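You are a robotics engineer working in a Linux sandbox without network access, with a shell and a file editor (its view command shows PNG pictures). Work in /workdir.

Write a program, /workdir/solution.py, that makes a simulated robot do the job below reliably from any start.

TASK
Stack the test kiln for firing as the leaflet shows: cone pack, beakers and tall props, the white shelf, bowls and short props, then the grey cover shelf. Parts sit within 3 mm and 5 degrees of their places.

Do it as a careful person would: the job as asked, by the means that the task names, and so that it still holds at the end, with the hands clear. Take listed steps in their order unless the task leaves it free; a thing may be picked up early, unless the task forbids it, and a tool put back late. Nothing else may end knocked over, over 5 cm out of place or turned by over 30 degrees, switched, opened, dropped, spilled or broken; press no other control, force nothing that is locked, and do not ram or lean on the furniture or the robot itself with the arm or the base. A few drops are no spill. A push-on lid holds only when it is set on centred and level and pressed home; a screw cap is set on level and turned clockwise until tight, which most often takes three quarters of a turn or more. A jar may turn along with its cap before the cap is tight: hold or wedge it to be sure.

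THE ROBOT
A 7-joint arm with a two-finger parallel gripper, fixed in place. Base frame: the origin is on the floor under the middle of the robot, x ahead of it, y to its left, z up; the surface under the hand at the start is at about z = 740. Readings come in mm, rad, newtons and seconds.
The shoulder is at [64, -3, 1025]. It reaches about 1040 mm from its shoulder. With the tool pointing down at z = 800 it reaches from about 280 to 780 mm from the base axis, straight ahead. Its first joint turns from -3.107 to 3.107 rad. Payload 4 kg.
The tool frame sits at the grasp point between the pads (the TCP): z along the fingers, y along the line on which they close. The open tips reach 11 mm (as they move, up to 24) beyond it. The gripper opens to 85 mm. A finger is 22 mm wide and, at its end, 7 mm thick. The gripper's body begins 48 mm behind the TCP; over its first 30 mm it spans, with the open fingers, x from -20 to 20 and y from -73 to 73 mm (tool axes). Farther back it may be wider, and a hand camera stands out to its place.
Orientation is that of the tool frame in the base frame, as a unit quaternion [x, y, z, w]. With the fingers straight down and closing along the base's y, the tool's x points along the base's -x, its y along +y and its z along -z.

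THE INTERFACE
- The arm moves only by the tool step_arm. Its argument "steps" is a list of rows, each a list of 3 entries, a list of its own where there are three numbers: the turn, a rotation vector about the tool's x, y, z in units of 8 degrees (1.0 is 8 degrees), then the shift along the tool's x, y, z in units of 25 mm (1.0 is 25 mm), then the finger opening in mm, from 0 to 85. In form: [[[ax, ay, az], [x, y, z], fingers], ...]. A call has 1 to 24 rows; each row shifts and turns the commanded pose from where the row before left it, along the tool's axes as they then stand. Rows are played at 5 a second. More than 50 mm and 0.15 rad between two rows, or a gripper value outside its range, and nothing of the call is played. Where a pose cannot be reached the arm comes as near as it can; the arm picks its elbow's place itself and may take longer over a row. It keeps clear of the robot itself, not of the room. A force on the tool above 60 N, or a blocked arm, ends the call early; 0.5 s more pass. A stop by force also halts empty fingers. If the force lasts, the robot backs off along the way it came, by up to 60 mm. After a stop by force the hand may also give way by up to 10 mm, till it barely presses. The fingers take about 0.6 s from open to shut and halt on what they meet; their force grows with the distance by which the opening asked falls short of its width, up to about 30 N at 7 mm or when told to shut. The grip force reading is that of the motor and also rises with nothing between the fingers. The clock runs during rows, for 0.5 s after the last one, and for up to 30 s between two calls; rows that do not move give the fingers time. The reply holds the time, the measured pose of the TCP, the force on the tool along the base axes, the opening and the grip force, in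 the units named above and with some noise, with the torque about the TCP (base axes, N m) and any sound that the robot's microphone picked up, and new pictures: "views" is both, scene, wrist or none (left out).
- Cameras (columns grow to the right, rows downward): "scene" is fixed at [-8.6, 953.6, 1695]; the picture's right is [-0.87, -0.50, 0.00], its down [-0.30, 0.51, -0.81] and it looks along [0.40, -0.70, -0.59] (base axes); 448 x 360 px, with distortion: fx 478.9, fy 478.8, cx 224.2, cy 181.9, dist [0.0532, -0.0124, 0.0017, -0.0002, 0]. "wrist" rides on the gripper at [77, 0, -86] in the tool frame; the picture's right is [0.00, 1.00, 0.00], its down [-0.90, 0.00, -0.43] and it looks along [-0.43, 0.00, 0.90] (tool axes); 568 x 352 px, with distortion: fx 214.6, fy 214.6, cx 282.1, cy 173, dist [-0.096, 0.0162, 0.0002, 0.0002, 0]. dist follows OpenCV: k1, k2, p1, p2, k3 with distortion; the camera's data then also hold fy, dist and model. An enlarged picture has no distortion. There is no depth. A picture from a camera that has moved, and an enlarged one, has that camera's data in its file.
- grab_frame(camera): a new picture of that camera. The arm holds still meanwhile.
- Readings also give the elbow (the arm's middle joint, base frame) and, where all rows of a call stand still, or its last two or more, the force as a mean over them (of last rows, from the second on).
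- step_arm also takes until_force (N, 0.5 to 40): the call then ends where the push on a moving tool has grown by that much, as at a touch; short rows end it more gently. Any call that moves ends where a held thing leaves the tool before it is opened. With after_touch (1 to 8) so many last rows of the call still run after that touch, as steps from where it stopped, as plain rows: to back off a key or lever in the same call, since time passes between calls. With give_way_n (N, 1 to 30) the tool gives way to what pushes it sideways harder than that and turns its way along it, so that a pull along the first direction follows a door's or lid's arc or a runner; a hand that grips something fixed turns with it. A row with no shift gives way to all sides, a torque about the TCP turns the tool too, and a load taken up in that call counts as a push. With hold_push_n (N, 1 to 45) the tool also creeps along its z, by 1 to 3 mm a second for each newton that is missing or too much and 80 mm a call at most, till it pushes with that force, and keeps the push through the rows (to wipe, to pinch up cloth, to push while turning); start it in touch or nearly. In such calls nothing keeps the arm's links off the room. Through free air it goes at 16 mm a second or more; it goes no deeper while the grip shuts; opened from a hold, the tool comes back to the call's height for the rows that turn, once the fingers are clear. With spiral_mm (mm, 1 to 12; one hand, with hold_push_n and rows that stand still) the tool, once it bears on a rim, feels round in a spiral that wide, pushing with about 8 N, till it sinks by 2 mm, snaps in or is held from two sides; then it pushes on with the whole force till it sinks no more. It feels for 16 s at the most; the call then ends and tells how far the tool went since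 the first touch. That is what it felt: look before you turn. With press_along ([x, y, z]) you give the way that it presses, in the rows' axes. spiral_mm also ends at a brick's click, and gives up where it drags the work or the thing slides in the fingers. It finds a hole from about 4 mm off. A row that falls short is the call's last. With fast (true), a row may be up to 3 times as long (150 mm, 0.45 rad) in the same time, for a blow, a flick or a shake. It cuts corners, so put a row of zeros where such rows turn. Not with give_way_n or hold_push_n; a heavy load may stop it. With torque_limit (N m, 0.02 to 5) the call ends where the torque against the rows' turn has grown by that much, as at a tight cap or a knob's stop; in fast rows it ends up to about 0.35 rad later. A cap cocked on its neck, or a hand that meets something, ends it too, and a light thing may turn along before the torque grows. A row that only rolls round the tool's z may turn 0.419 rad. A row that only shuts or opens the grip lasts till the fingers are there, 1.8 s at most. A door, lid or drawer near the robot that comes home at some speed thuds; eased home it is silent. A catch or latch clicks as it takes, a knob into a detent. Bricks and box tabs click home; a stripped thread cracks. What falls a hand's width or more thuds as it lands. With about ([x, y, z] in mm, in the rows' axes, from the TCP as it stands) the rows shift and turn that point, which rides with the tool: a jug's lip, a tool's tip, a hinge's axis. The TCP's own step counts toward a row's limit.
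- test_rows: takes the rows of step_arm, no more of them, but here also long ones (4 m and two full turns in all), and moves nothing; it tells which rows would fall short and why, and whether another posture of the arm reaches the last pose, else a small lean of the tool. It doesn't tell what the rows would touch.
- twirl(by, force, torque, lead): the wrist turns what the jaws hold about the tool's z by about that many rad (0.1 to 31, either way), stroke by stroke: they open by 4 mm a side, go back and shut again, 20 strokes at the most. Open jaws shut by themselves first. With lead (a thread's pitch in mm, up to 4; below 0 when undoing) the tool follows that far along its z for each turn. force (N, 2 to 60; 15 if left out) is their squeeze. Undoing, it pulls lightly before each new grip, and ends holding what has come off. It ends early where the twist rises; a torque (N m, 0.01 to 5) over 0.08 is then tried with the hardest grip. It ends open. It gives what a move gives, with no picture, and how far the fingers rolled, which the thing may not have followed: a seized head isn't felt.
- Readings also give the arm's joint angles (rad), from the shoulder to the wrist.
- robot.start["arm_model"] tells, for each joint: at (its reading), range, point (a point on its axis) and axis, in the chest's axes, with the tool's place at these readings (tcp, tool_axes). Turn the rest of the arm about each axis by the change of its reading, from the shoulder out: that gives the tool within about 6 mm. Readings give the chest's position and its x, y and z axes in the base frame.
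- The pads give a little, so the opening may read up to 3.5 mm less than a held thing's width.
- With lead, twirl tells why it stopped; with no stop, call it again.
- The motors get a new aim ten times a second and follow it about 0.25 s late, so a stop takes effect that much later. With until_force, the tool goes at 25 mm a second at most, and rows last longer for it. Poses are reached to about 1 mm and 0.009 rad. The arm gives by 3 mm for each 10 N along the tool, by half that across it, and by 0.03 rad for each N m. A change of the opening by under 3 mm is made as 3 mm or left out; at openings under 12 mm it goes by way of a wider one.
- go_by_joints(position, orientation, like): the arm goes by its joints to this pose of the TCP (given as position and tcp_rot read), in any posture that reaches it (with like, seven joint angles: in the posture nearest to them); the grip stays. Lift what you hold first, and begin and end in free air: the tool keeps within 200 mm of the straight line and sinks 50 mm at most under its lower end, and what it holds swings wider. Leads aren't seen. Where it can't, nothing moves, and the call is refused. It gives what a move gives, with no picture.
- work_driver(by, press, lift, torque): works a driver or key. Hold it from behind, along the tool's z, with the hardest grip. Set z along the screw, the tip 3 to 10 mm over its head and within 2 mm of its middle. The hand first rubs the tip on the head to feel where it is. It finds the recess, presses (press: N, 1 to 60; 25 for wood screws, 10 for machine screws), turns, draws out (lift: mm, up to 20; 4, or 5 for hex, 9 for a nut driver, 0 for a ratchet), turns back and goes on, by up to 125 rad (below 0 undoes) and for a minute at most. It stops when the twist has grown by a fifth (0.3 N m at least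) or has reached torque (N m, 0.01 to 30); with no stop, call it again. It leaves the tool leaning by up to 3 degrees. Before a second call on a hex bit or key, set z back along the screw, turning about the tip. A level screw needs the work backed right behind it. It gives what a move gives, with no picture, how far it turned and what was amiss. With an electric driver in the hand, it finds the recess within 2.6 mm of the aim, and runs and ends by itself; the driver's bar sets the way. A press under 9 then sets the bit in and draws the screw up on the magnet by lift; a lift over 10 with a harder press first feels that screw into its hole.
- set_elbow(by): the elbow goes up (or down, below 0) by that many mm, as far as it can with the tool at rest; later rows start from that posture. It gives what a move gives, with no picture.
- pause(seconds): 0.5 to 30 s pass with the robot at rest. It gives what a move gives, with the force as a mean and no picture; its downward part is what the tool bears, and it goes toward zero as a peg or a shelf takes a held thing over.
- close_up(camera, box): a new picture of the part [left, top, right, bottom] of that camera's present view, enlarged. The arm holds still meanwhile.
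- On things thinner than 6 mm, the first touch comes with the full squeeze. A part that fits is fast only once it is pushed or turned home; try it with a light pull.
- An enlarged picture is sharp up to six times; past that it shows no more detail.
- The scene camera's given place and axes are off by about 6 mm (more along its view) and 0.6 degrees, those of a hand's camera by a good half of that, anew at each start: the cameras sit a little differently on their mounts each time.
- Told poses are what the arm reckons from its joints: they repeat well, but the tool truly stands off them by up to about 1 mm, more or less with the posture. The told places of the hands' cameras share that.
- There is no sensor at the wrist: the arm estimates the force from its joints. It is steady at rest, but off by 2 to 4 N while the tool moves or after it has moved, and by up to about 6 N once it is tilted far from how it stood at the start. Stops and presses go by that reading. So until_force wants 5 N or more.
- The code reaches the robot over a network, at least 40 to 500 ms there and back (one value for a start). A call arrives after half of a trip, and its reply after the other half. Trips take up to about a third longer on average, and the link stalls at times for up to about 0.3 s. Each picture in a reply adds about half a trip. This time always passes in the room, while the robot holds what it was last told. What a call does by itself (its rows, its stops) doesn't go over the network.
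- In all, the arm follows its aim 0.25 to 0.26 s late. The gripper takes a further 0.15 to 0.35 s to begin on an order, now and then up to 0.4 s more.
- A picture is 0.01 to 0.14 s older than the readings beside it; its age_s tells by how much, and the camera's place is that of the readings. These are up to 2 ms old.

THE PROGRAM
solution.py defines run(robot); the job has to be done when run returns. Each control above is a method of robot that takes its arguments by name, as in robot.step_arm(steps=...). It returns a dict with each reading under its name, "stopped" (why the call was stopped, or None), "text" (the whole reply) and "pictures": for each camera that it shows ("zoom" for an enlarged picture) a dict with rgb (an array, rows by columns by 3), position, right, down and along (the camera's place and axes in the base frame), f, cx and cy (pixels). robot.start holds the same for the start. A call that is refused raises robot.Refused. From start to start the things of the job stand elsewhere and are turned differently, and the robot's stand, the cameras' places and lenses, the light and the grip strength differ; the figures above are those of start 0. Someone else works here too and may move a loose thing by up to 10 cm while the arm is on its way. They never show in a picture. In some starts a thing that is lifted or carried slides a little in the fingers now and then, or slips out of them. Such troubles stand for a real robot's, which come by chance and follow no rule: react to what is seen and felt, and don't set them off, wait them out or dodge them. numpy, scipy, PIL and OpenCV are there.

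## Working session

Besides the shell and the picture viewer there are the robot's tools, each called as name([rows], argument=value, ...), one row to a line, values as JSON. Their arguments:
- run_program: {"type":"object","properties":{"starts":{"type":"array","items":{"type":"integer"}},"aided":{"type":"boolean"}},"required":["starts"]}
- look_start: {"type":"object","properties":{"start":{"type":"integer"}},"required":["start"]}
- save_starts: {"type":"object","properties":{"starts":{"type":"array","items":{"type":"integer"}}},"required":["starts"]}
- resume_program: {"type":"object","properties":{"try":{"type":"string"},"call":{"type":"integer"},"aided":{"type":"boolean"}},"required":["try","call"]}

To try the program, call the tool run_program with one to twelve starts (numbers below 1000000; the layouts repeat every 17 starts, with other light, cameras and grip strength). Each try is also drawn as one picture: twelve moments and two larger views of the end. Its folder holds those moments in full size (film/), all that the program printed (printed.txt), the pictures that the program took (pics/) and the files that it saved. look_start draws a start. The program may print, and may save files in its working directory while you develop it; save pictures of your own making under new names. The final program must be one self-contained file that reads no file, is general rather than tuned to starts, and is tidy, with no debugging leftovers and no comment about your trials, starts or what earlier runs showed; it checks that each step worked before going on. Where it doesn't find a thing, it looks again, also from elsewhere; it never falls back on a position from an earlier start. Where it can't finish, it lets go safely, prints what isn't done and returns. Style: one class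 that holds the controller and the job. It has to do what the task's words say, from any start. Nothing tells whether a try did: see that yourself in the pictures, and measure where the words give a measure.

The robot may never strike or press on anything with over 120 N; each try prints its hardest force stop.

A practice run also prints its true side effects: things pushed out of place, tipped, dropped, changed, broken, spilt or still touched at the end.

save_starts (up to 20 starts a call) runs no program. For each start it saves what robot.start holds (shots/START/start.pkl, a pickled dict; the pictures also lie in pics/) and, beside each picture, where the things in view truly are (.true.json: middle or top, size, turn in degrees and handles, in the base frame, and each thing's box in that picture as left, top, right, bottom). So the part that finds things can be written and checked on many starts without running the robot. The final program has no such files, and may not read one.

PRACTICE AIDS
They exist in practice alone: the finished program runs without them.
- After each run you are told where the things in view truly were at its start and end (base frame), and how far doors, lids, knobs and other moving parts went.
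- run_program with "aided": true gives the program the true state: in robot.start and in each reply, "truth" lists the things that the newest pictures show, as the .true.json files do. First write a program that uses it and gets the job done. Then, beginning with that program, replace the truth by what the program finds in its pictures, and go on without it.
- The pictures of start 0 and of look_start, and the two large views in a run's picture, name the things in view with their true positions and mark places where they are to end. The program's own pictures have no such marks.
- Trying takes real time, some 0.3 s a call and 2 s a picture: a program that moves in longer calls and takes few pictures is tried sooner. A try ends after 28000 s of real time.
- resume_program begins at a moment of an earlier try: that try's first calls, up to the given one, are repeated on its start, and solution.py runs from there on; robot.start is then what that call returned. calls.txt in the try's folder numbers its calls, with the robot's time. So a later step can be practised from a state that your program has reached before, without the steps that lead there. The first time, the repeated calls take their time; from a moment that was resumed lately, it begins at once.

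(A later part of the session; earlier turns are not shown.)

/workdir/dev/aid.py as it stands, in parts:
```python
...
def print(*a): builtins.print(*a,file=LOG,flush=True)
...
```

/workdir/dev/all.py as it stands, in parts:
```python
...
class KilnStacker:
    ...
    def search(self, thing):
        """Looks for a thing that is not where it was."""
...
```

run_program(starts=[102,103,104,105,106,107,108,109,110,111,112,113])

```text
start 102: the program ran to its end; ended at 488 s after 287 calls; force stops 0; side effects: none; picture: runs/030_start102/film.png
truly, at the start (base frame, mm): tall kiln prop middle [477.0, 63.0, 777.0], turned -116.0 degrees; tall kiln prop middle [389.0, 96.0, 777.0], turned 32.0 degrees; tall kiln prop middle [556.0, 294.0, 777.0], turned 29.0 degrees; short kiln prop middle [460.0, -246.0, 765.0], turned 52.0 degrees; short kiln prop middle [565.0, -323.0, 765.0], turned 157.0 degrees; short kiln prop middle [795.0, -143.0, 765.0], turned -11.0 degrees; white kiln shelf middle [761.0, 224.0, 774.0], turned -95.0 degrees; grey cover shelf middle [765.0, -345.0, 771.0], turned -90.0 degrees; blue beaker middle [380.0, 188.0, 769.0], turned -5.0 degrees; small pink bowl middle [534.0, -239.0, 756.0], turned 86.0 degrees; green beaker middle [436.0, -103.0, 769.0], turned 58.0 degrees; small pink bowl middle [417.0, -435.0, 756.0], turned 83.0 degrees; yellow beaker middle [617.0, 171.0, 769.0], turned 167.0 degrees; small pink bowl middle [535.0, -467.0, 756.0], turned -162.0 degrees; cone pack middle [381.0, -277.0, 763.0], turned 100.0 degrees
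truly, at the end (base frame, mm): tall kiln prop middle [603.0, -14.0, 837.0], turned 12.0 degrees; tall kiln prop middle [602.0, -146.0, 837.0], turned -20.0 degrees; short kiln prop middle [602.0, -15.0, 908.0], turned -175.0 degrees; short kiln prop middle [604.0, -147.0, 908.0], turned -2.0 degrees; white kiln shelf middle [641.0, -80.0, 878.0], turned -89.0 degrees; grey cover shelf middle [642.0, -80.0, 934.0], turned -89.0 degrees; blue beaker middle [577.0, -80.0, 829.0], turned -53.0 degrees; small pink bowl middle [675.0, -21.0, 899.0], turned 64.0 degrees; green beaker middle [672.0, -136.0, 829.0], turned 58.0 degrees; small pink bowl middle [676.0, -140.0, 899.0], turned 135.0 degrees; yellow beaker middle [673.0, -24.0, 829.0], turned 156.0 degrees; small pink bowl middle [573.0, -80.0, 899.0], turned -121.0 degrees
The kiln is stacked.

start 103: the program ran to its end; ended at 526 s after 279 calls; force stops 0; side effects: none; picture: runs/030_start103/film.png
truly, at the start (base frame, mm): tall kiln prop middle [844.0, 91.0, 777.0], turned 141.0 degrees; tall kiln prop middle [473.0, 334.0, 777.0], turned -158.0 degrees; tall kiln prop middle [601.0, 428.0, 777.0], turned 78.0 degrees; short kiln prop middle [496.0, -208.0, 765.0], turned -71.0 degrees; short kiln prop middle [652.0, -382.0, 765.0], turned -148.0 degrees; short kiln prop middle [438.0, 18.0, 765.0], turned -92.0 degrees; white kiln shelf middle [740.0, 281.0, 774.0], turned -79.0 degrees; grey cover shelf middle [763.0, -194.0, 771.0], turned -88.0 degrees; blue beaker middle [577.0, 275.0, 769.0], turned 113.0 degrees; small pink bowl middle [625.0, -134.0, 756.0], turned -98.0 degrees; green beaker middle [485.0, 123.0, 769.0], turned -20.0 degrees; small pink bowl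 middle [541.0, -146.0, 756.0], turned 3.0 degrees; yellow beaker middle [461.0, 408.0, 769.0], turned 109.0 degrees; small pink bowl middle [574.0, -349.0, 756.0], turned 83.0 degrees; cone pack middle [495.0, -263.0, 763.0], turned 19.0 degrees; shelf rest middle [740.0, 281.0, 755.0], turned -79.0 degrees
truly, at the end (base frame, mm): tall kiln prop middle [717.0, 71.0, 837.0], turned 132.0 degrees; tall kiln prop middle [603.0, 136.0, 837.0], turned -178.0 degrees; tall kiln prop middle [603.0, 5.0, 837.0], turned 27.0 degrees; short kiln prop middle [604.0, 136.0, 908.0], turned -30.0 degrees; short kiln prop middle [603.0, 4.0, 908.0], turned -87.0 degrees; white kiln shelf middle [641.0, 70.0, 878.0], turned -90.0 degrees; grey cover shelf middle [642.0, 69.0, 934.0], turned -90.0 degrees; blue beaker middle [577.0, 70.0, 829.0], turned 91.0 degrees; small pink bowl middle [676.0, 129.0, 899.0], turned -57.0 degrees; green beaker middle [673.0, 15.0, 829.0], turned -18.0 degrees; small pink bowl middle [572.0, 69.0, 899.0], turned 1.0 degrees; yellow beaker middle [672.0, 126.0, 829.0], turned 69.0 degrees; small pink bowl middle [675.0, 11.0, 899.0], turned 122.0 degrees
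The kiln is stacked.

start 104: the program ran to its end; ended at 543 s after 271 calls; force stops 0; side effects: none; picture: runs/030_start104/film.png
truly, at the start (base frame, mm): tall kiln prop middle [410.0, 295.0, 777.0], turned 157.0 degrees; tall kiln prop middle [496.0, 389.0, 777.0], turned 127.0 degrees; tall kiln prop middle [604.0, 366.0, 777.0], turned 179.0 degrees; short kiln prop middle [521.0, -34.0, 765.0], turned 110.0 degrees; short kiln prop middle [629.0, -165.0, 765.0], turned 142.0 degrees; short kiln prop middle [632.0, -304.0, 765.0], turned 162.0 degrees; white kiln shelf middle [756.0, 390.0, 774.0], turned -89.0 degrees; grey cover shelf middle [765.0, -145.0, 771.0], turned -90.0 degrees; blue beaker middle [485.0, 275.0, 769.0], turned 139.0 degrees; small pink bowl middle [805.0, 36.0, 756.0], turned -106.0 degrees; green beaker middle [598.0, 269.0, 769.0], turned -25.0 degrees; small pink bowl middle [466.0, 186.0, 756.0], turned 29.0 degrees; yellow beaker middle [363.0, 470.0, 769.0], turned 163.0 degrees; small pink bowl middle [588.0, -235.0, 756.0], turned -150.0 degrees; cone pack middle [359.0, -113.0, 763.0], turned -81.0 degrees
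truly, at the end (base frame, mm): tall kiln prop middle [602.0, 186.0, 837.0], turned 146.0 degrees; tall kiln prop middle [603.0, 55.0, 837.0], turned 83.0 degrees; tall kiln prop middle [716.0, 120.0, 837.0], turned 148.0 degrees; short kiln prop middle [717.0, 120.0, 908.0], turned 118.0 degrees; short kiln prop middle [602.0, 186.0, 908.0], turned 167.0 degrees; short kiln prop middle [604.0, 54.0, 908.0], turned -169.0 degrees; white kiln shelf middle [641.0, 120.0, 878.0], turned -90.0 degrees; grey cover shelf middle [641.0, 119.0, 934.0], turned -89.0 degrees; blue beaker middle [577.0, 120.0, 829.0], turned 118.0 degrees; small pink bowl middle [573.0, 120.0, 899.0], turned -88.0 degrees; green beaker middle [672.0, 65.0, 829.0], turned -135.0 degrees; small pink bowl middle [675.0, 179.0, 899.0], turned 7.0 degrees; yellow beaker middle [673.0, 176.0, 829.0], turned 123.0 degrees; small pink bowl middle [675.0, 61.0, 899.0], turned -135.0 degrees
The kiln is stacked.

start 105: the program ran to its end; ended at 452 s after 284 calls; force stops 0; side effects: none; picture: runs/030_start105/film.png
truly, at the start (base frame, mm): tall kiln prop middle [802.0, -116.0, 777.0], turned 72.0 degrees; tall kiln prop middle [471.0, 150.0, 777.0], turned 129.0 degrees; tall kiln prop middle [526.0, 66.0, 777.0], turned 77.0 degrees; short kiln prop middle [433.0, -459.0, 765.0], turned -39.0 degrees; short kiln prop middle [602.0, -361.0, 765.0], turned 70.0 degrees; short kiln prop middle [413.0, -402.0, 765.0], turned -175.0 degrees; white kiln shelf middle [749.0, 35.0, 774.0], turned -97.0 degrees; grey cover shelf middle [744.0, -432.0, 771.0], turned -88.0 degrees; blue beaker middle [431.0, -140.0, 769.0], turned 69.0 degrees; small pink bowl middle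 [538.0, -374.0, 756.0], turned 103.0 degrees; green beaker middle [510.0, 252.0, 769.0], turned 120.0 degrees; small pink bowl middle [402.0, -260.0, 756.0], turned -92.0 degrees; yellow beaker middle [505.0, -12.0, 769.0], turned 123.0 degrees; small pink bowl middle [498.0, -468.0, 756.0], turned 117.0 degrees; cone pack middle [596.0, -648.0, 763.0], turned 169.0 degrees
truly, at the end (base frame, mm): tall kiln prop middle [602.0, -246.0, 837.0], turned 78.0 degrees; tall kiln prop middle [601.0, -115.0, 837.0], turned 51.0 degrees; short kiln prop middle [603.0, -246.0, 908.0], turned -10.0 degrees; short kiln prop middle [602.0, -115.0, 908.0], turned -135.0 degrees; white kiln shelf middle [640.0, -180.0, 878.0], turned -90.0 degrees; grey cover shelf middle [641.0, -180.0, 934.0], turned -90.0 degrees; blue beaker middle [576.0, -181.0, 829.0], turned 69.0 degrees; small pink bowl middle [674.0, -121.0, 899.0], turned 106.0 degrees; green beaker middle [672.0, -236.0, 829.0], turned 70.0 degrees; small pink bowl middle [573.0, -178.0, 899.0], turned -67.0 degrees; yellow beaker middle [673.0, -125.0, 829.0], turned 115.0 degrees; small pink bowl middle [676.0, -240.0, 899.0], turned 125.0 degrees; cone pack middle [641.0, -180.0, 823.0], turned -90.0 degrees
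The kiln is stacked.

start 106: the program ran to its end; ended at 529 s after 270 calls; force stops 0; side effects: none; picture: runs/030_start106/film.png
truly, at the start (base frame, mm): tall kiln prop middle [474.0, -114.0, 777.0], turned -95.0 degrees; tall kiln prop middle [495.0, 306.0, 777.0], turned 53.0 degrees; tall kiln prop middle [671.0, 354.0, 777.0], turned -92.0 degrees; short kiln prop middle [690.0, -474.0, 765.0], turned 4.0 degrees; short kiln prop middle [523.0, -351.0, 765.0], turned -111.0 degrees; short kiln prop middle [386.0, -213.0, 765.0], turned -142.0 degrees; white kiln shelf middle [711.0, 161.0, 774.0], turned -91.0 degrees; grey cover shelf middle [736.0, -312.0, 771.0], turned -90.0 degrees; blue beaker middle [455.0, 157.0, 769.0], turned -89.0 degrees; small pink bowl middle [530.0, 132.0, 756.0], turned -1.0 degrees; green beaker middle [544.0, 215.0, 769.0], turned 123.0 degrees; small pink bowl middle [595.0, -375.0, 756.0], turned 49.0 degrees; yellow beaker middle [436.0, -33.0, 769.0], turned 163.0 degrees; small pink bowl middle [637.0, -564.0, 756.0], turned 125.0 degrees; cone pack middle [550.0, -294.0, 763.0], turned -22.0 degrees
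truly, at the end (base frame, mm): tall kiln prop middle [602.0, -145.0, 837.0], turned -142.0 degrees; short kiln prop middle [603.0, -146.0, 908.0], turned 31.0 degrees; short kiln prop middle [603.0, -13.0, 908.0], turned -73.0 degrees; white kiln shelf middle [641.0, -80.0, 878.0], turned -90.0 degrees; grey cover shelf middle [641.0, -79.0, 934.0], turned -90.0 degrees; blue beaker middle [575.0, -80.0, 829.0], turned -118.0 degrees; small pink bowl middle [676.0, -20.0, 899.0], turned -31.0 degrees; green beaker middle [672.0, -135.0, 829.0], turned 74.0 degrees; small pink bowl middle [573.0, -79.0, 899.0], turned 77.0 degrees; yellow beaker middle [673.0, -25.0, 829.0], turned -176.0 degrees; small pink bowl middle [675.0, -139.0, 899.0], turned 165.0 degrees
The kiln is stacked.

start 107: the program ran to its end; ended at 518 s after 313 calls; force stops 0; side effects: none; picture: runs/030_start107/film.png
truly, at the start (base frame, mm): tall kiln prop middle [550.0, -136.0, 777.0], turned 180.0 degrees; tall kiln prop middle [679.0, 110.0, 777.0], turned 173.0 degrees; tall kiln prop middle [537.0, 102.0, 777.0], turned -40.0 degrees; short kiln prop middle [574.0, -522.0, 765.0], turned 104.0 degrees; short kiln prop middle [836.0, -341.0, 765.0], turned -22.0 degrees; short kiln prop middle [532.0, -679.0, 765.0], turned -142.0 degrees; white kiln shelf middle [765.0, -15.0, 774.0], turned -90.0 degrees; grey cover shelf middle [765.0, -545.0, 771.0], turned -90.0 degrees; blue beaker middle [418.0, -28.0, 769.0], turned 105.0 degrees; small pink bowl middle [520.0, -460.0, 756.0], turned -4.0 degrees; green beaker middle [623.0, 19.0, 769.0], turned -126.0 degrees; small pink bowl middle [477.0, -204.0, 756.0], turned 34.0 degrees; yellow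 beaker middle [541.0, -58.0, 769.0], turned -85.0 degrees; small pink bowl middle [349.0, -338.0, 756.0], turned 101.0 degrees; cone pack middle [352.0, -478.0, 763.0], turned 109.0 degrees
truly, at the end (base frame, mm): tall kiln prop middle [602.0, -214.0, 837.0], turned 147.0 degrees; tall kiln prop middle [603.0, -346.0, 837.0], turned -80.0 degrees; short kiln prop middle [603.0, -346.0, 908.0], turned -50.0 degrees; white kiln shelf middle [641.0, -280.0, 878.0], turned -90.0 degrees; grey cover shelf middle [640.0, -280.0, 934.0], turned -89.0 degrees; blue beaker middle [577.0, -279.0, 829.0], turned 76.0 degrees; small pink bowl middle [572.0, -281.0, 899.0], turned 6.0 degrees; green beaker middle [672.0, -336.0, 829.0], turned -152.0 degrees; small pink bowl middle [675.0, -221.0, 899.0], turned 4.0 degrees; yellow beaker middle [672.0, -225.0, 829.0], turned -55.0 degrees; small pink bowl middle [675.0, -340.0, 899.0], turned 120.0 degrees; cone pack middle [640.0, -280.0, 823.0], turned -90.0 degrees
The kiln is stacked.

start 108: the program ran to its end; ended at 458 s after 272 calls; force stops 0; side effects: none; picture: runs/030_start108/film.png
truly, at the start (base frame, mm): tall kiln prop middle [824.0, 202.0, 777.0], turned -91.0 degrees; tall kiln prop middle [843.0, 136.0, 777.0], turned 107.0 degrees; tall kiln prop middle [639.0, 295.0, 777.0], turned -86.0 degrees; short kiln prop middle [455.0, -76.0, 765.0], turned -113.0 degrees; short kiln prop middle [669.0, -349.0, 765.0], turned -164.0 degrees; short kiln prop middle [507.0, -83.0, 765.0], turned 145.0 degrees; white kiln shelf middle [765.0, 335.0, 774.0], turned -90.0 degrees; grey cover shelf middle [722.0, -175.0, 771.0], turned -106.0 degrees; blue beaker middle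 [593.0, 377.0, 769.0], turned -175.0 degrees; small pink bowl middle [346.0, 15.0, 756.0], turned -20.0 degrees; green beaker middle [464.0, 99.0, 769.0], turned 87.0 degrees; small pink bowl middle [523.0, -391.0, 756.0], turned 49.0 degrees; yellow beaker middle [449.0, 253.0, 769.0], turned 8.0 degrees; small pink bowl middle [476.0, -152.0, 756.0], turned -4.0 degrees; cone pack middle [567.0, -231.0, 763.0], turned 29.0 degrees
truly, at the end (base frame, mm): tall kiln prop middle [603.0, 5.0, 837.0], turned -119.0 degrees; tall kiln prop middle [716.0, 70.0, 837.0], turned 87.0 degrees; tall kiln prop middle [603.0, 137.0, 837.0], turned -86.0 degrees; short kiln prop middle [603.0, 136.0, 908.0], turned -93.0 degrees; short kiln prop middle [603.0, 5.0, 908.0], turned -144.0 degrees; white kiln shelf middle [641.0, 70.0, 878.0], turned -90.0 degrees; grey cover shelf middle [642.0, 70.0, 934.0], turned -90.0 degrees; blue beaker middle [576.0, 71.0, 829.0], turned 165.0 degrees; small pink bowl middle [572.0, 71.0, 899.0], turned -21.0 degrees; green beaker middle [672.0, 15.0, 829.0], turned 67.0 degrees; small pink bowl middle [675.0, 11.0, 899.0], turned 99.0 degrees; yellow beaker middle [673.0, 126.0, 829.0], turned -1.0 degrees; small pink bowl middle [676.0, 130.0, 899.0], turned 56.0 degrees
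The kiln is stacked.

start 109: the program ran to its end; ended at 539 s after 297 calls; force stops 0; side effects: none; picture: runs/030_start109/film.png
truly, at the start (base frame, mm): tall kiln prop middle [624.0, -7.0, 777.0], turned 60.0 degrees; tall kiln prop middle [578.0, 49.0, 777.0], turned 129.0 degrees; tall kiln prop middle [809.0, -202.0, 777.0], turned 174.0 degrees; short kiln prop middle [507.0, -471.0, 765.0], turned -117.0 degrees; short kiln prop middle [674.0, -625.0, 765.0], turned -36.0 degrees; short kiln prop middle [504.0, -579.0, 765.0], turned -23.0 degrees; white kiln shelf middle [765.0, 85.0, 774.0], turned -90.0 degrees; grey cover shelf middle [734.0, -456.0, 771.0], turned -98.0 degrees; blue beaker middle [450.0, 48.0, 769.0], turned -28.0 degrees; small pink bowl middle [436.0, -175.0, 756.0], turned 166.0 degrees; green beaker middle [522.0, -23.0, 769.0], turned -169.0 degrees; small pink bowl middle [525.0, -344.0, 756.0], turned -7.0 degrees; yellow beaker middle [426.0, 164.0, 769.0], turned 12.0 degrees; shelf rest middle [765.0, 85.0, 755.0], turned -90.0 degrees
truly, at the end (base frame, mm): tall kiln prop middle [603.0, -114.0, 837.0], turned 69.0 degrees; tall kiln prop middle [603.0, -246.0, 837.0], turned 88.0 degrees; short kiln prop middle [603.0, -247.0, 908.0], turned -6.0 degrees; short kiln prop middle [602.0, -115.0, 908.0], turned 18.0 degrees; white kiln shelf middle [641.0, -180.0, 878.0], turned -90.0 degrees; grey cover shelf middle [641.0, -180.0, 934.0], turned -89.0 degrees; blue beaker middle [576.0, -180.0, 829.0], turned -57.0 degrees; small pink bowl middle [573.0, -181.0, 899.0], turned -174.0 degrees; green beaker middle [672.0, -235.0, 829.0], turned 170.0 degrees; small pink bowl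 middle [676.0, -121.0, 899.0], turned 63.0 degrees; yellow beaker middle [673.0, -125.0, 829.0], turned -10.0 degrees; small pink bowl middle [675.0, -240.0, 899.0], turned -95.0 degrees; cone pack middle [640.0, -180.0, 823.0], turned -90.0 degrees
The kiln is stacked.

start 110: the program ran to its end; ended at 487 s after 267 calls; force stops 0; side effects: none; picture: runs/030_start110/film.png
truly, at the start (base frame, mm): tall kiln prop middle [597.0, 220.0, 777.0], turned -171.0 degrees; tall kiln prop middle [476.0, -204.0, 777.0], turned -96.0 degrees; tall kiln prop middle [481.0, 102.0, 777.0], turned -7.0 degrees; short kiln prop middle [456.0, -47.0, 765.0], turned -165.0 degrees; short kiln prop middle [358.0, -337.0, 765.0], turned 170.0 degrees; short kiln prop middle [620.0, -389.0, 765.0], turned 123.0 degrees; white kiln shelf middle [740.0, 63.0, 774.0], turned -68.0 degrees; grey cover shelf middle [761.0, -425.0, 771.0], turned -92.0 degrees; blue beaker middle [402.0, 23.0, 769.0], turned 108.0 degrees; small pink bowl middle [561.0, -422.0, 756.0], turned 89.0 degrees; green beaker middle [478.0, 31.0, 769.0], turned 2.0 degrees; small pink bowl middle [640.0, -653.0, 756.0], turned 169.0 degrees; yellow beaker middle [499.0, 221.0, 769.0], turned 8.0 degrees; small pink bowl middle [545.0, -563.0, 756.0], turned -147.0 degrees; cone pack middle [474.0, -314.0, 763.0], turned -19.0 degrees
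truly, at the end (base frame, mm): tall kiln prop middle [603.0, -246.0, 837.0], turned 139.0 degrees; short kiln prop middle [601.0, -114.0, 908.0], turned -165.0 degrees; short kiln prop middle [603.0, -246.0, 908.0], turned -160.0 degrees; white kiln shelf middle [640.0, -180.0, 878.0], turned -90.0 degrees; grey cover shelf middle [640.0, -181.0, 934.0], turned -90.0 degrees; blue beaker middle [576.0, -180.0, 829.0], turned 88.0 degrees; small pink bowl middle [674.0, -120.0, 899.0], turned 99.0 degrees; green beaker middle [672.0, -235.0, 829.0], turned -57.0 degrees; small pink bowl middle [675.0, -239.0, 899.0], turned -161.0 degrees; small pink bowl middle [572.0, -180.0, 899.0], turned -116.0 degrees; cone pack middle [640.0, -180.0, 823.0], turned -90.0 degrees
The kiln is stacked.

start 111: the program ran to its end; ended at 648 s after 359 calls; force stops 0; side effects: none; picture: runs/030_start111/film.png
truly, at the start (base frame, mm): tall kiln prop middle [705.0, 453.0, 777.0], turned 163.0 degrees; tall kiln prop middle [508.0, 357.0, 777.0], turned 43.0 degrees; tall kiln prop middle [458.0, 305.0, 777.0], turned -167.0 degrees; short kiln prop middle [478.0, 14.0, 765.0], turned 54.0 degrees; short kiln prop middle [555.0, -334.0, 765.0], turned 134.0 degrees; short kiln prop middle [444.0, -358.0, 765.0], turned -57.0 degrees; white kiln shelf middle [710.0, 254.0, 774.0], turned -108.0 degrees; grey cover shelf middle [760.0, -253.0, 771.0], turned -95.0 degrees; blue beaker middle [439.0, -82.0, 769.0], turned -65.0 degrees; small pink bowl middle [396.0, -187.0, 756.0], turned 137.0 degrees; green beaker middle [540.0, 261.0, 769.0], turned 93.0 degrees; small pink bowl middle [649.0, -452.0, 756.0], turned 173.0 degrees; yellow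 beaker middle [450.0, 209.0, 769.0], turned 134.0 degrees; small pink bowl middle [558.0, -168.0, 756.0], turned 127.0 degrees; cone pack middle [619.0, -285.0, 763.0], turned 70.0 degrees
truly, at the end (base frame, mm): tall kiln prop middle [602.0, -46.0, 837.0], turned 113.0 degrees; tall kiln prop middle [603.0, 86.0, 837.0], turned 22.0 degrees; short kiln prop middle [603.0, 86.0, 908.0], turned 174.0 degrees; short kiln prop middle [603.0, -46.0, 908.0], turned -16.0 degrees; white kiln shelf middle [641.0, 20.0, 878.0], turned -90.0 degrees; grey cover shelf middle [641.0, 20.0, 934.0], turned -90.0 degrees; blue beaker middle [576.0, 20.0, 829.0], turned -55.0 degrees; small pink bowl middle [573.0, 21.0, 899.0], turned 158.0 degrees; green beaker middle [672.0, -35.0, 829.0], turned 53.0 degrees; small pink bowl middle [675.0, -39.0, 899.0], turned -133.0 degrees; yellow beaker middle [673.0, 76.0, 829.0], turned -40.0 degrees; small pink bowl middle [675.0, 79.0, 899.0], turned 116.0 degrees
The kiln is stacked.

start 112: the program ran to its end; ended at 452 s after 271 calls; force stops 0; side effects: none; picture: runs/030_start112/film.png
truly, at the start (base frame, mm): tall kiln prop middle [589.0, 155.0, 777.0], turned 160.0 degrees; tall kiln prop middle [792.0, -214.0, 777.0], turned 33.0 degrees; tall kiln prop middle [587.0, -96.0, 777.0], turned -35.0 degrees; short kiln prop middle [497.0, -129.0, 765.0], turned -18.0 degrees; short kiln prop middle [664.0, -678.0, 765.0], turned 83.0 degrees; short kiln prop middle [348.0, -649.0, 765.0], turned 64.0 degrees; white kiln shelf middle [746.0, 42.0, 774.0], turned -97.0 degrees; grey cover shelf middle [712.0, -513.0, 771.0], turned -71.0 degrees; blue beaker middle [560.0, 12.0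, 769.0], turned -109.0 degrees; small pink bowl middle [422.0, -360.0, 756.0], turned -101.0 degrees; green beaker middle [420.0, -64.0, 769.0], turned -59.0 degrees; small pink bowl middle [532.0, -490.0, 756.0], turned 2.0 degrees; yellow beaker middle [478.0, 74.0, 769.0], turned -66.0 degrees; small pink bowl middle [501.0, -412.0, 756.0], turned 97.0 degrees; cone pack middle [492.0, -562.0, 763.0], turned 67.0 degrees
truly, at the end (base frame, mm): tall kiln prop middle [602.0, -346.0, 837.0], turned 110.0 degrees; tall kiln prop middle [603.0, -214.0, 837.0], turned -45.0 degrees; short kiln prop middle [603.0, -214.0, 908.0], turned 83.0 degrees; short kiln prop middle [603.0, -346.0, 908.0], turned 106.0 degrees; white kiln shelf middle [641.0, -281.0, 878.0], turned -90.0 degrees; grey cover shelf middle [641.0, -281.0, 934.0], turned -90.0 degrees; blue beaker middle [576.0, -281.0, 829.0], turned -138.0 degrees; small pink bowl middle [572.0, -281.0, 899.0], turned -95.0 degrees; green beaker middle [672.0, -336.0, 829.0], turned -78.0 degrees; small pink bowl middle [676.0, -340.0, 899.0], turned 23.0 degrees; yellow beaker middle [673.0, -225.0, 829.0], turned -65.0 degrees; small pink bowl middle [675.0, -221.0, 899.0], turned 65.0 degrees; cone pack middle [641.0, -280.0, 823.0], turned -89.0 degrees
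The kiln is stacked.

start 113: the program ran to its end; ended at 442 s after 266 calls; force stops 0; side effects: none; picture: runs/030_start113/film.png
truly, at the start (base frame, mm): tall kiln prop middle [560.0, 121.0, 777.0], turned -151.0 degrees; tall kiln prop middle [405.0, 96.0, 777.0], turned -132.0 degrees; tall kiln prop middle [816.0, -92.0, 777.0], turned -46.0 degrees; short kiln prop middle [458.0, -115.0, 765.0], turned 145.0 degrees; short kiln prop middle [604.0, -418.0, 765.0], turned -55.0 degrees; short kiln prop middle [512.0, -340.0, 765.0], turned 128.0 degrees; white kiln shelf middle [744.0, 138.0, 774.0], turned -104.0 degrees; grey cover shelf middle [741.0, -430.0, 771.0], turned -96.0 degrees; blue beaker middle [570.0, 44.0, 769.0], turned -128.0 degrees; small pink bowl middle [463.0, -475.0, 756.0], turned 95.0 degrees; green beaker middle [432.0, -50.0, 769.0], turned -139.0 degrees; small pink bowl middle [455.0, -639.0, 756.0], turned -28.0 degrees; yellow beaker middle [495.0, 274.0, 769.0], turned -103.0 degrees; small pink bowl middle [622.0, -589.0, 756.0], turned 165.0 degrees; cone pack middle [398.0, -275.0, 763.0], turned -119.0 degrees
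truly, at the end (base frame, mm): tall kiln prop middle [603.0, -114.0, 837.0], turned 179.0 degrees; tall kiln prop middle [603.0, -246.0, 837.0], turned 178.0 degrees; short kiln prop middle [717.0, -181.0, 908.0], turned 105.0 degrees; short kiln prop middle [603.0, -246.0, 908.0], turned -46.0 degrees; short kiln prop middle [603.0, -114.0, 908.0], turned 160.0 degrees; white kiln shelf middle [641.0, -180.0, 878.0], turned -90.0 degrees; grey cover shelf middle [641.0, -180.0, 934.0], turned -90.0 degrees; blue beaker middle [576.0, -181.0, 829.0], turned -118.0 degrees; small pink bowl middle [676.0, -121.0, 899.0], turned 134.0 degrees; green beaker middle [672.0, -236.0, 829.0], turned -140.0 degrees; small pink bowl middle [674.0, -240.0, 899.0], turned 4.0 degrees; yellow beaker middle [673.0, -124.0, 829.0], turned -124.0 degrees; small pink bowl middle [571.0, -180.0, 899.0], turned -164.0 degrees; cone pack middle [640.0, -180.0, 823.0], turned -90.0 degrees
The kiln is stacked.
```

```bash
cd /workdir; cmp solution.py clean_030.py && echo same; ls runs/030_start105 runs/030_start105/film; ls runs/030_start105/pics | head -8; ls runs/030_start105/pics | wc -l; cat runs/030_start105/printed.txt; cat dev/fe.py
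```

```text
same
runs/030_start105:
calls.txt
film
film.png
pics
printed.txt
solution.py

runs/030_start105/film:
00_0s.png
01_30s.png
02_49s.png
03_77s.png
04_106s.png
05_136s.png
06_165s.png
07_207s.png
08_257s.png
09_322s.png
10_379s.png
11_452s.png
000_scene.json
000_scene.png
000_wrist.json
000_wrist.png
005_zoom.json
005_zoom.png
007_zoom.json
007_zoom.png
214
The kiln is stacked.
import sys,glob,pickle,numpy as np
from types import SimpleNamespace as Record
np.set_printoptions(precision=1,suppress=True,linewidth=220)
NAMES={'tall kiln prop':'tall prop','short kiln prop':'short prop','white kiln shelf':'white shelf','grey cover shelf':'grey shelf','small pink bowl':'bowl'}
PL=[('cone pack',0,0,823),('blue beaker',-64,0,829),('yellow beaker',32,55.4,829),('green beaker',32,-55.4,829),('tall prop',76,0,837),('tall prop',-38,65.8,837),('tall prop',-38,-65.8,837),('white shelf',0,0,878),
 ('bowl',34.3,59.4,899),('bowl',-68.6,0,899),('bowl',34.3,-59.4,899),('short prop',76,0,908),('short prop',-38,65.8,908),('short prop',-38,-65.8,908),('grey shelf',0,0,934)]
A=[];K=[]
for d in sorted(glob.glob(f'/workdir/runs/{sys.argv[1]}*/')):
    L=pickle.load(open(d+'log.pkl','rb')); ky=min([-280,-180,-80,20,70,120],key=lambda k:abs(k-L['kiln'].point[1])); E=np.full((15,4),np.nan)
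    for v in L['views']:
        for i,(n,x,y,z) in enumerate(PL):
            c=[t for t in v.truth if NAMES.get(t['name'],t['name'])==n and np.linalg.norm(np.array(t['centre'])-[640+x,ky+y,z])<12]
            if c: E[i]=[*(np.array(c[0]['centre'])-[640+x,ky+y,z]),(c[0]['yaw']+90+60)%120-60 if 'shelf' in n else c[0]['yaw']+90 if 'pack' in n else c[0]['tilt']]
    e=np.linalg.norm(E[:,:2],axis=1); A.append(E); k=L['kiln'].point-[640,ky,800]; K.append(k)
    print(d.split('/')[-2],'ky',ky,'kiln',k,'mount',L['mount'][:3],'err',e,'ang',np.nanmax(abs(E[:,3])))
A=np.array(A)
for i,p in enumerate(PL): print(p[:3],np.nanmean(A[:,i],0),np.nanstd(A[:,i],0))
print(L['views'][-1].truth[0])
```

View /workdir/runs/030_start111/film.png

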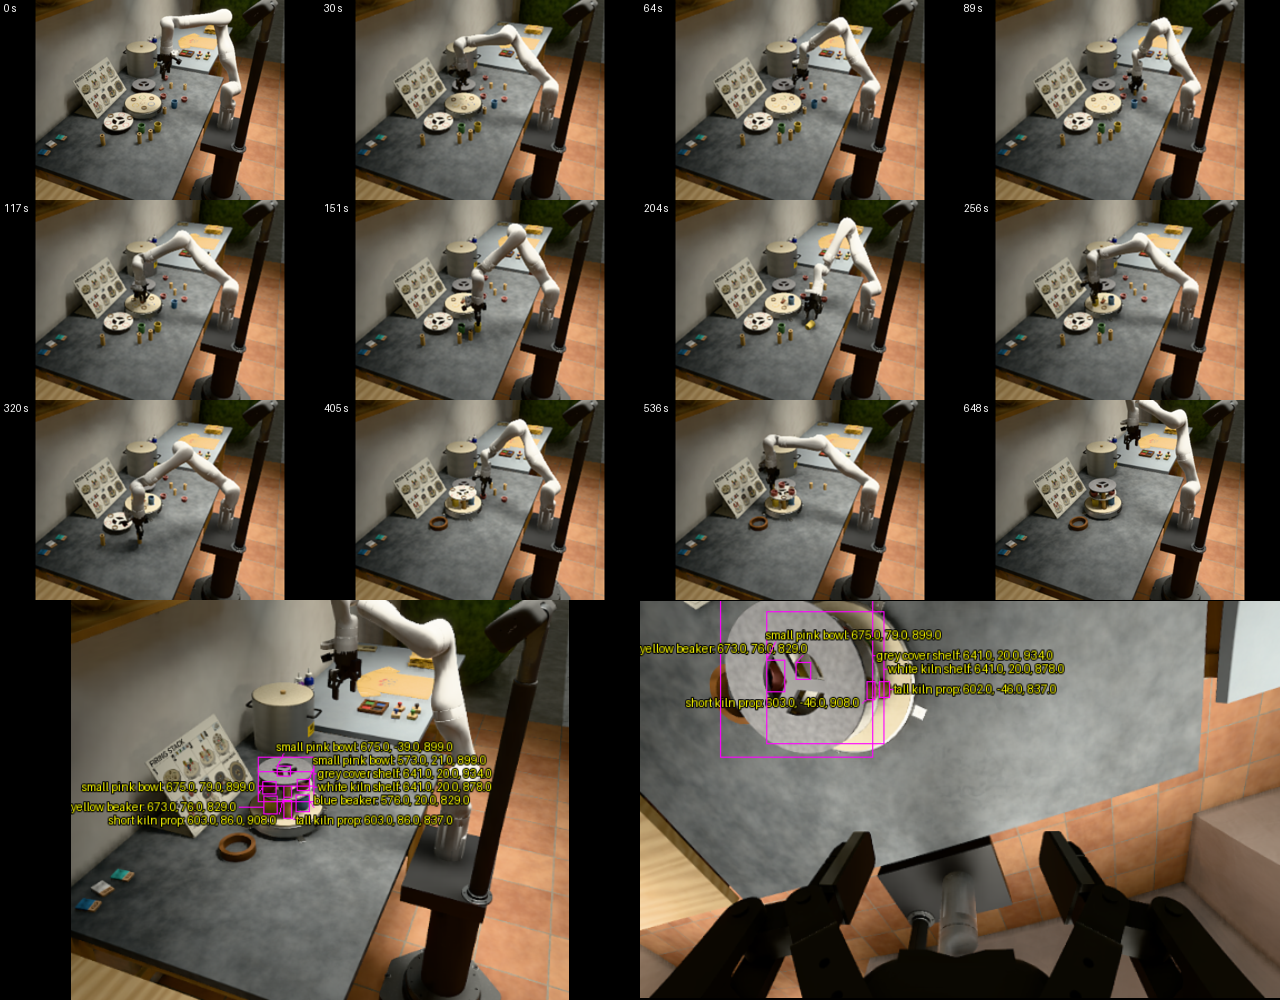

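```bash
cd /workdir; python3 dev/fe.py 023 | cut -c1-230; python3 dev/fe.py 018 | cut -c1-230
```

```text
023_start67 ky 120 kiln [-1.1 -0.3  0.1] mount [0.8 0.3 0.5] err [1.  1.  1.1 1.1 1.  0.2 1.  1.  0.9 2.1 0.8 0.  1.6 0.8 1. ] ang 1.0
023_start79 ky -180 kiln [-0.8  0.8 -0.5] mount [ 0.6 -2.7  4.1] err [0.  1.  1.2 0.4 1.  0.2 1.3 1.  0.9 1.2 0.9 1.  1.3 2.  2. ] ang 0.0
023_start80 ky 20 kiln [1.7 0.4 0.1] mount [-3.5  0.4  1.7] err [1.4 0.  1.2 0.4 1.  1.  1.  1.  1.8 1.6 0.9 nan nan nan nan] ang 0.0
023_start81 ky 120 kiln [0.8 1.9 0.6] mount [-2.3 -2.4 -7.3] err [0.  0.  0.6 0.4 1.4 1.  1.  1.  0.8 1.6 0.8 1.4 0.2 2.  1. ] ang 1.0
023_start82 ky 20 kiln [ 1.1 -2.4  0.5] mount [-2.  -3.7  3.6] err [1.  1.4 0.6 1.7 1.  0.2 1.  1.  0.8 0.6 0.9 1.4 1.3 1.2 1.4] ang 1.0
023_start83 ky -180 kiln [-1.2  0.1 -0.3] mount [-1.4  2.7 -1.2] err [0.  1.  1.1 1.1 1.  1.  1.  1.  0.9 1.6 0.8 1.  2.  1.  2. ] ang 0.0
023_start84 ky 120 kiln [0.3 1.7 0.6] mount [ 1.7 -2.3  0.9] err [1.  1.  0.6 0.4 1.4 0.2 0.2 1.  0.9 1.2 2.2 2.  0.2 1.3 1. ] ang 1.0
023_start85 ky -80 kiln [ 0.5 -0.8 -0.5] mount [-0.1  1.7  4.5] err [0.  1.4 0.4 0.6 1.  1.3 0.2 1.  1.7 0.6 0.8 1.4 1.  1.3 2. ] ang 1.0
023_start86 ky 70 kiln [0.4 1.6 0.4] mount [ 1.2 -1.   2.8] err [1.  0.  0.6 1.1 1.  0.2 0.2 0.  0.9 0.4 0.8 2.  1.  0.2 1. ] ang 0.0
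023_start87 ky 120 kiln [-1.6  1.3  0.2] mount [ 2.  -3.8  4.9] err [1.  0.  0.6 0.4 1.  1.2 1.3 0.  0.7 1.2 1.4 1.4 1.  1.3 2.2] ang 0.0
023_start88 ky -180 kiln [ 0.5  1.  -0.5] mount [-1.2 -0.4 -1.6] err [0.  1.  1.2 1.1 1.  1.  0.2 1.  1.7 1.9 0.7 1.4 1.  0.2 2. ] ang 0.0
023_start89 ky -80 kiln [0.2 0.9 0.3] mount [-2.7  0.6 -3.1] err [1.  0.  1.2 1.2 1.  0.8 1.  1.  0.8 1.6 0.8 0.  1.3 1.  1.4] ang 0.0
('cone pack', 0, 0) [0.4 0.1 0.  0. ] [0.5 0.5 0.  0.6]
('blue beaker', -64, 0) [0.5 0.2 0.  0. ] [0.5 0.4 0.  0. ]
('yellow beaker', 32, 55.4) [0.3 0.3 0.  0. ] [0.6 0.4 0.  0. ]
('green beaker', 32, -55.4) [0.5 0.3 0.  0. ] [0.5 0.5 0.  0. ]
('tall prop', 76, 0) [0.8 0.2 0.  0. ] [0.4 0.6 0.  0. ]
('tall prop', -38, 65.8) [0.4 0.1 0.  0. ] [0.5 0.5 0.  0. ]
('tall prop', -38, -65.8) [ 0.7 -0.   0.   0. ] [0.5 0.4 0.  0. ]
('white shelf', 0, 0) [ 0.7  0.   0.  -0.1] [0.5 0.4 0.  0.3]
('bowl', 34.3, 59.4) [0.9 0.2 0.  0. ] [0.6 0.5 0.  0. ]
('bowl', -68.6, 0) [0.9 0.3 0.  0. ] [0.6 0.7 0.  0. ]
('bowl', 34.3, -59.4) [0.6 0.2 0.  0. ] [0.5 0.7 0.  0. ]
('short prop', 76, 0) [0.6 0.3 0.  0. ] [0.5 1.1 0.  0. ]
('short prop', -38, 65.8) [0.7 0.  0.  0. ] [0.7 0.6 0.  0. ]
('short prop', -38, -65.8) [0.8 0.1 0.  0. ] [0.7 0.6 0.  0. ]
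('grey shelf', 0, 0) [1.4 0.  0.  0.1] [0.6 0.6 0.  0.5]
{'name': 'tall kiln prop', 'centre': [716.0, -81.0, 837.0], 'size': [26.0, 25.0, 74.0], 'yaw': -84.0, 'tilt': 0, 'foot_top_z': [800.0, 874.0]}
018_start49 ky -180 kiln [-0.4  0.8  0.4] mount [ 1.9 -2.2  1.5] err [nan nan nan nan nan nan nan nan nan nan nan nan nan nan nan] ang nan
018_start52 ky 70 kiln [ 1. -0.  0.] mount [ 0.2 -1.3 -3.5] err [0.  1.4 0.6 1.2 0.  0.2 1.3 1.  1.8 1.6 0.8 0.  1.  0.8 1.4] ang 0.0
018_start56 ky -280 kiln [ 0.2 -0.2 -0.5] mount [ 1.5  3.9 -1.5] err [1.  1.  1.2 0.4 1.4 1.  1.  1.  0.8 1.6 0.8 1.  1.  0.8 1.4] ang 0.0
018_start58 ky -180 kiln [-2.3  1.6  0.6] mount [ 1.9  2.9 -0.6] err [1.4 1.  1.9 1.1 1.4 1.6 1.3 1.  1.8 1.2 0.8 1.4 2.3 1.  1. ] ang 0.0
018_start59 ky -180 kiln [-0.5 -0.3  0.4] mount [-3.9  0.9  2.4] err [0.  1.  0.4 1.4 0.  0.2 0.2 1.  0.8 0.6 0.7 0.  0.2 0.2 1. ] ang 0.0
018_start60 ky 20 kiln [ 1.3 -0.9  0.1] mount [2.4 1.7 2.7] err [1.  1.  1.1 0.4 1.4 1.  0.2 1.  1.7 0.6 0.7 1.4 2.  1.  2.2] ang 0.0
018_start61 ky -280 kiln [ 0.3 -1.5  0.6] mount [-0.3 -1.1  4.3] err [0.  1.4 1.1 1.1 1.  1.3 1.  1.  1.7 1.6 0.9 1.  2.  2.  2.2] ang 180.0
018_start62 ky -180 kiln [ 0.3 -0.3 -0.4] mount [ -0.2  -3.8 -10. ] err [1.4 0.  0.6 1.1 0.  1.  0.2 0.  1.4 0.4 0.5 1.  0.2 0.2 1. ] ang 0.0
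018_start63 ky 20 kiln [ 0.5  0.6 -0.7] mount [ 0.1  3.5 -3.8] err [1.4 1.  0.6 0.6 1.  1.6 1.  1.  1.7 0.6 0.8 1.  1.  1.  2. ] ang 0.0
018_start64 ky 120 kiln [ 0.7 -0.9  0.2] mount [-0.4 -0.9  2.9] err [1.4 1.  1.2 1.2 0.  0.2 0.2 1.  0.5 1.2 0.8 1.  0.8 1.  1. ] ang 0.0
018_start65 ky 20 kiln [-0.6 -0.9 -0.1] mount [-0.5  1.   4.1] err [0.  0.  1.9 1.1 1.  1.2 1.  1.4 0.9 1.9 0.7 1.  1.  1.  1. ] ang 1.0
018_start66 ky -180 kiln [-0.8 -0.5  0.5] mount [ 0.3  1.  -6.2] err [1.  0.  1.2 0.4 1.  0.2 1.3 1.  0.9 0.4 0.8 1.  1.  0.8 1. ] ang 1.0
('cone pack', 0, 0) [0.3 0.  0.  0. ] [0.7 0.6 0.  0.4]
('blue beaker', -64, 0) [0.5 0.4 0.  0. ] [0.5 0.5 0.  0. ]
('yellow beaker', 32, 55.4) [0.5 0.5 0.  0. ] [0.7 0.7 0.  0. ]
('green beaker', 32, -55.4) [0.5 0.2 0.  0. ] [0.5 0.6 0.  0. ]
('tall prop', 76, 0) [0.5 0.5 0.  0. ] [0.5 0.5 0.  0. ]
('tall prop', -38, 65.8) [0.5 0.4 0.  0. ] [0.5 0.6 0.  0. ]
('tall prop', -38, -65.8) [0.6 0.1 0.  0. ] [0.5 0.4 0.  0. ]
('white shelf', 0, 0) [0.9 0.1 0.  0. ] [0.3 0.3 0.  0. ]
('bowl', 34.3, 59.4) [ 1.  -0.1  0.   0. ] [0.7 0.6 0.  0. ]
('bowl', -68.6, 0) [0.8 0.1 0.  0. ] [0.7 0.5 0.  0. ]
('bowl', 34.3, -59.4) [0.3 0.  0.  0. ] [0.5 0.5 0.  0. ]
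('short prop', 76, 0) [ 0.5 -0.5  0.   0. ] [0.5 0.5 0.  0. ]
('short prop', -38, 65.8) [ 1.   0.2  0.  16.4] [ 0.7  0.4  0.  51.7]
('short prop', -38, -65.8) [0.6 0.1 0.  0. ] [0.6 0.4 0.  0. ]
('grey shelf', 0, 0) [ 1.1 -0.4  0.  -0.1] [0.7 0.6 0.  0.3]
{'name': 'tall kiln prop', 'centre': [603.0, -245.0, 837.0], 'size': [26.0, 25.0, 74.0], 'yaw': -59.0, 'tilt': 0, 'foot_top_z': [800.0, 874.0]}/workdir/dev/fe.py:15: RuntimeWarning: All-NaN slice encountered
  print(d.split('/')[-2],'ky',ky,'kiln',k,'mount',L['mount'][:3],'err',e,'ang',np.nanmax(abs(E[:,3])))
```

```bash
cd /workdir; cat > dev/b1.py <<'EOF'
import glob,re,numpy as np,collections
np.set_printoptions(precision=2,suppress=True,linewidth=200)
D=collections.defaultdict(list)
vec=lambda s:np.array(s.split(),float)
for f in sorted(glob.glob('/workdir/runs/018*/log.txt')+glob.glob('/workdir/runs/023*/log.txt')+glob.glob('/workdir/runs/026*/log.txt')):
    L=open(f).read().split('\n'); m=re.search(r'kiln \[(.*)\]',L[-2]); k=vec(m.group(1)); ky=min([-280,-180,-80,20,70,120],key=lambda y:abs(y-k[1])); ke=k-[640,ky,800]; D['kiln'].append(ke)
    on=False
    for l in L:
        m=re.search(r'CARRY (\w+ ?\w*) \[.*tilt (\d+) .*-> \[(.*)\]',l)
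        if m: kind=m.group(1).strip(); on=vec(m.group(3))[2]>790 and m.group(2)=='0'
        if not on: continue
        m=re.search(r'(held measure_held|update carry) .* moved \[(.*?)\].*fit-true \[(.*?)\]',l)
        if m and abs(vec(m.group(3))).max()<5:
            D[m.group(1)+' fit-true-kilnerr '+kind].append(vec(m.group(3))-ke)
            if 'carry' in m.group(1): D['after-target '+kind].append(vec(m.group(2)))
        m=re.search(r'down off \[(.*?)\]',l)
        if m and abs(vec(m.group(1))).max()<3: D['down '+kind].append(vec(m.group(1)))
for k in sorted(D): a=np.array(D[k]); print(f'{k:55s}',len(a),a.mean(0),a.std(0))
EOF
python3 dev/b1.py
```

```text
after-target blue beaker                                37 [0.41 0.02 0.  ] [0.35 0.44 0.  ]
after-target bowl                                       106 [ 0.8  -0.11  0.  ] [0.44 0.44 0.  ]
after-target cone pack                                  36 [ 0.26 -0.    0.  ] [0.55 0.51 0.  ]
after-target green beaker                               38 [ 0.39 -0.07  0.  ] [0.49 0.38 0.  ]
after-target grey shelf                                 31 [ 0.07 -0.25  0.  ] [0.53 0.4  0.  ]
after-target short prop                                 108 [ 0.3  -0.08  0.  ] [0.42 0.38 0.  ]
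after-target tall prop                                  106 [ 0.37 -0.06  0.  ] [0.36 0.4  0.  ]
after-target white shelf                                34 [ 0.16 -0.16  0.  ] [0.34 0.33 0.  ]
after-target yellow beaker                              38 [0.5  0.13 0.  ] [0.46 0.42 0.  ]
down blue beaker                                        37 [ 0.06  0.12 -0.2 ] [0.38 0.46 0.26]
down bowl                                               106 [ 0.08 -0.15 -0.33] [0.35 0.38 0.33]
down cone pack                                          36 [ 0.06 -0.11  0.29] [0.4  0.39 0.52]
down green beaker                                       38 [ 0.08  0.04 -0.13] [0.46 0.36 0.3 ]
down grey shelf                                         31 [ 0.15 -0.16 -0.35] [0.33 0.35 0.32]
down short prop                                         109 [ 0.09 -0.09 -0.07] [0.36 0.33 0.36]
down tall prop                                          106 [ 0.09 -0.09 -0.14] [0.4  0.4  0.37]
down white shelf                                        34 [ 0.31 -0.14 -0.21] [0.32 0.33 0.38]
down yellow beaker                                      38 [-0.    0.01 -0.12] [0.46 0.35 0.24]
held measure_held fit-true-kilnerr blue beaker          37 [-0.36 -0.15 -0.69] [0.42 0.41 0.4 ]
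held measure_held fit-true-kilnerr bowl                 124 [-0.52 -0.16 -0.84] [0.47 0.4  0.46]
held measure_held fit-true-kilnerr cone pack            36 [-0.33 -0.13 -0.04] [0.44 0.7  0.67]
held measure_held fit-true-kilnerr green beaker         38 [-0.27 -0.1  -0.49] [0.44 0.39 0.38]
held measure_held fit-true-kilnerr grey shelf           31 [-0.38 -0.09 -1.24] [0.43 0.36 0.41]
held measure_held fit-true-kilnerr short prop           109 [-0.45 -0.22 -0.33] [0.46 0.45 0.68]
held measure_held fit-true-kilnerr tall prop            109 [-0.48 -0.18 -0.41] [0.41 0.39 0.53]
held measure_held fit-true-kilnerr white shelf          34 [-0.61 -0.22 -1.04] [0.38 0.46 0.35]
held measure_held fit-true-kilnerr yellow beaker        38 [-0.43 -0.48 -0.47] [0.36 0.41 0.35]
kiln                                                    36 [0.02 0.18 0.08] [0.87 1.04 0.47]
update carry fit-true-kilnerr blue beaker               37 [-0.13 -0.2  -0.  ] [0.36 0.31 0.  ]
update carry fit-true-kilnerr bowl                      106 [ 0.07 -0.21 -0.  ] [0.41 0.38 0.  ]
update carry fit-true-kilnerr cone pack                 36 [-0.19 -0.17 -0.  ] [0.36 0.37 0.  ]
update carry fit-true-kilnerr green beaker              38 [-0.03 -0.25 -0.  ] [0.42 0.4  0.  ]
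update carry fit-true-kilnerr grey shelf                31 [-0.63 -0.34 -0.  ] [0.47 0.48 0.  ]
update carry fit-true-kilnerr short prop                108 [-0.15 -0.24 -0.  ] [0.34 0.42 0.  ]
update carry fit-true-kilnerr tall prop                 106 [-0.23 -0.27 -0.  ] [0.4  0.45 0.  ]
update carry fit-true-kilnerr white shelf               34 [-0.77 -0.21  0.41] [0.31 0.29 0.28]
update carry fit-true-kilnerr yellow beaker             38 [ 0.07 -0.24 -0.  ] [0.37 0.5  0.  ]
```

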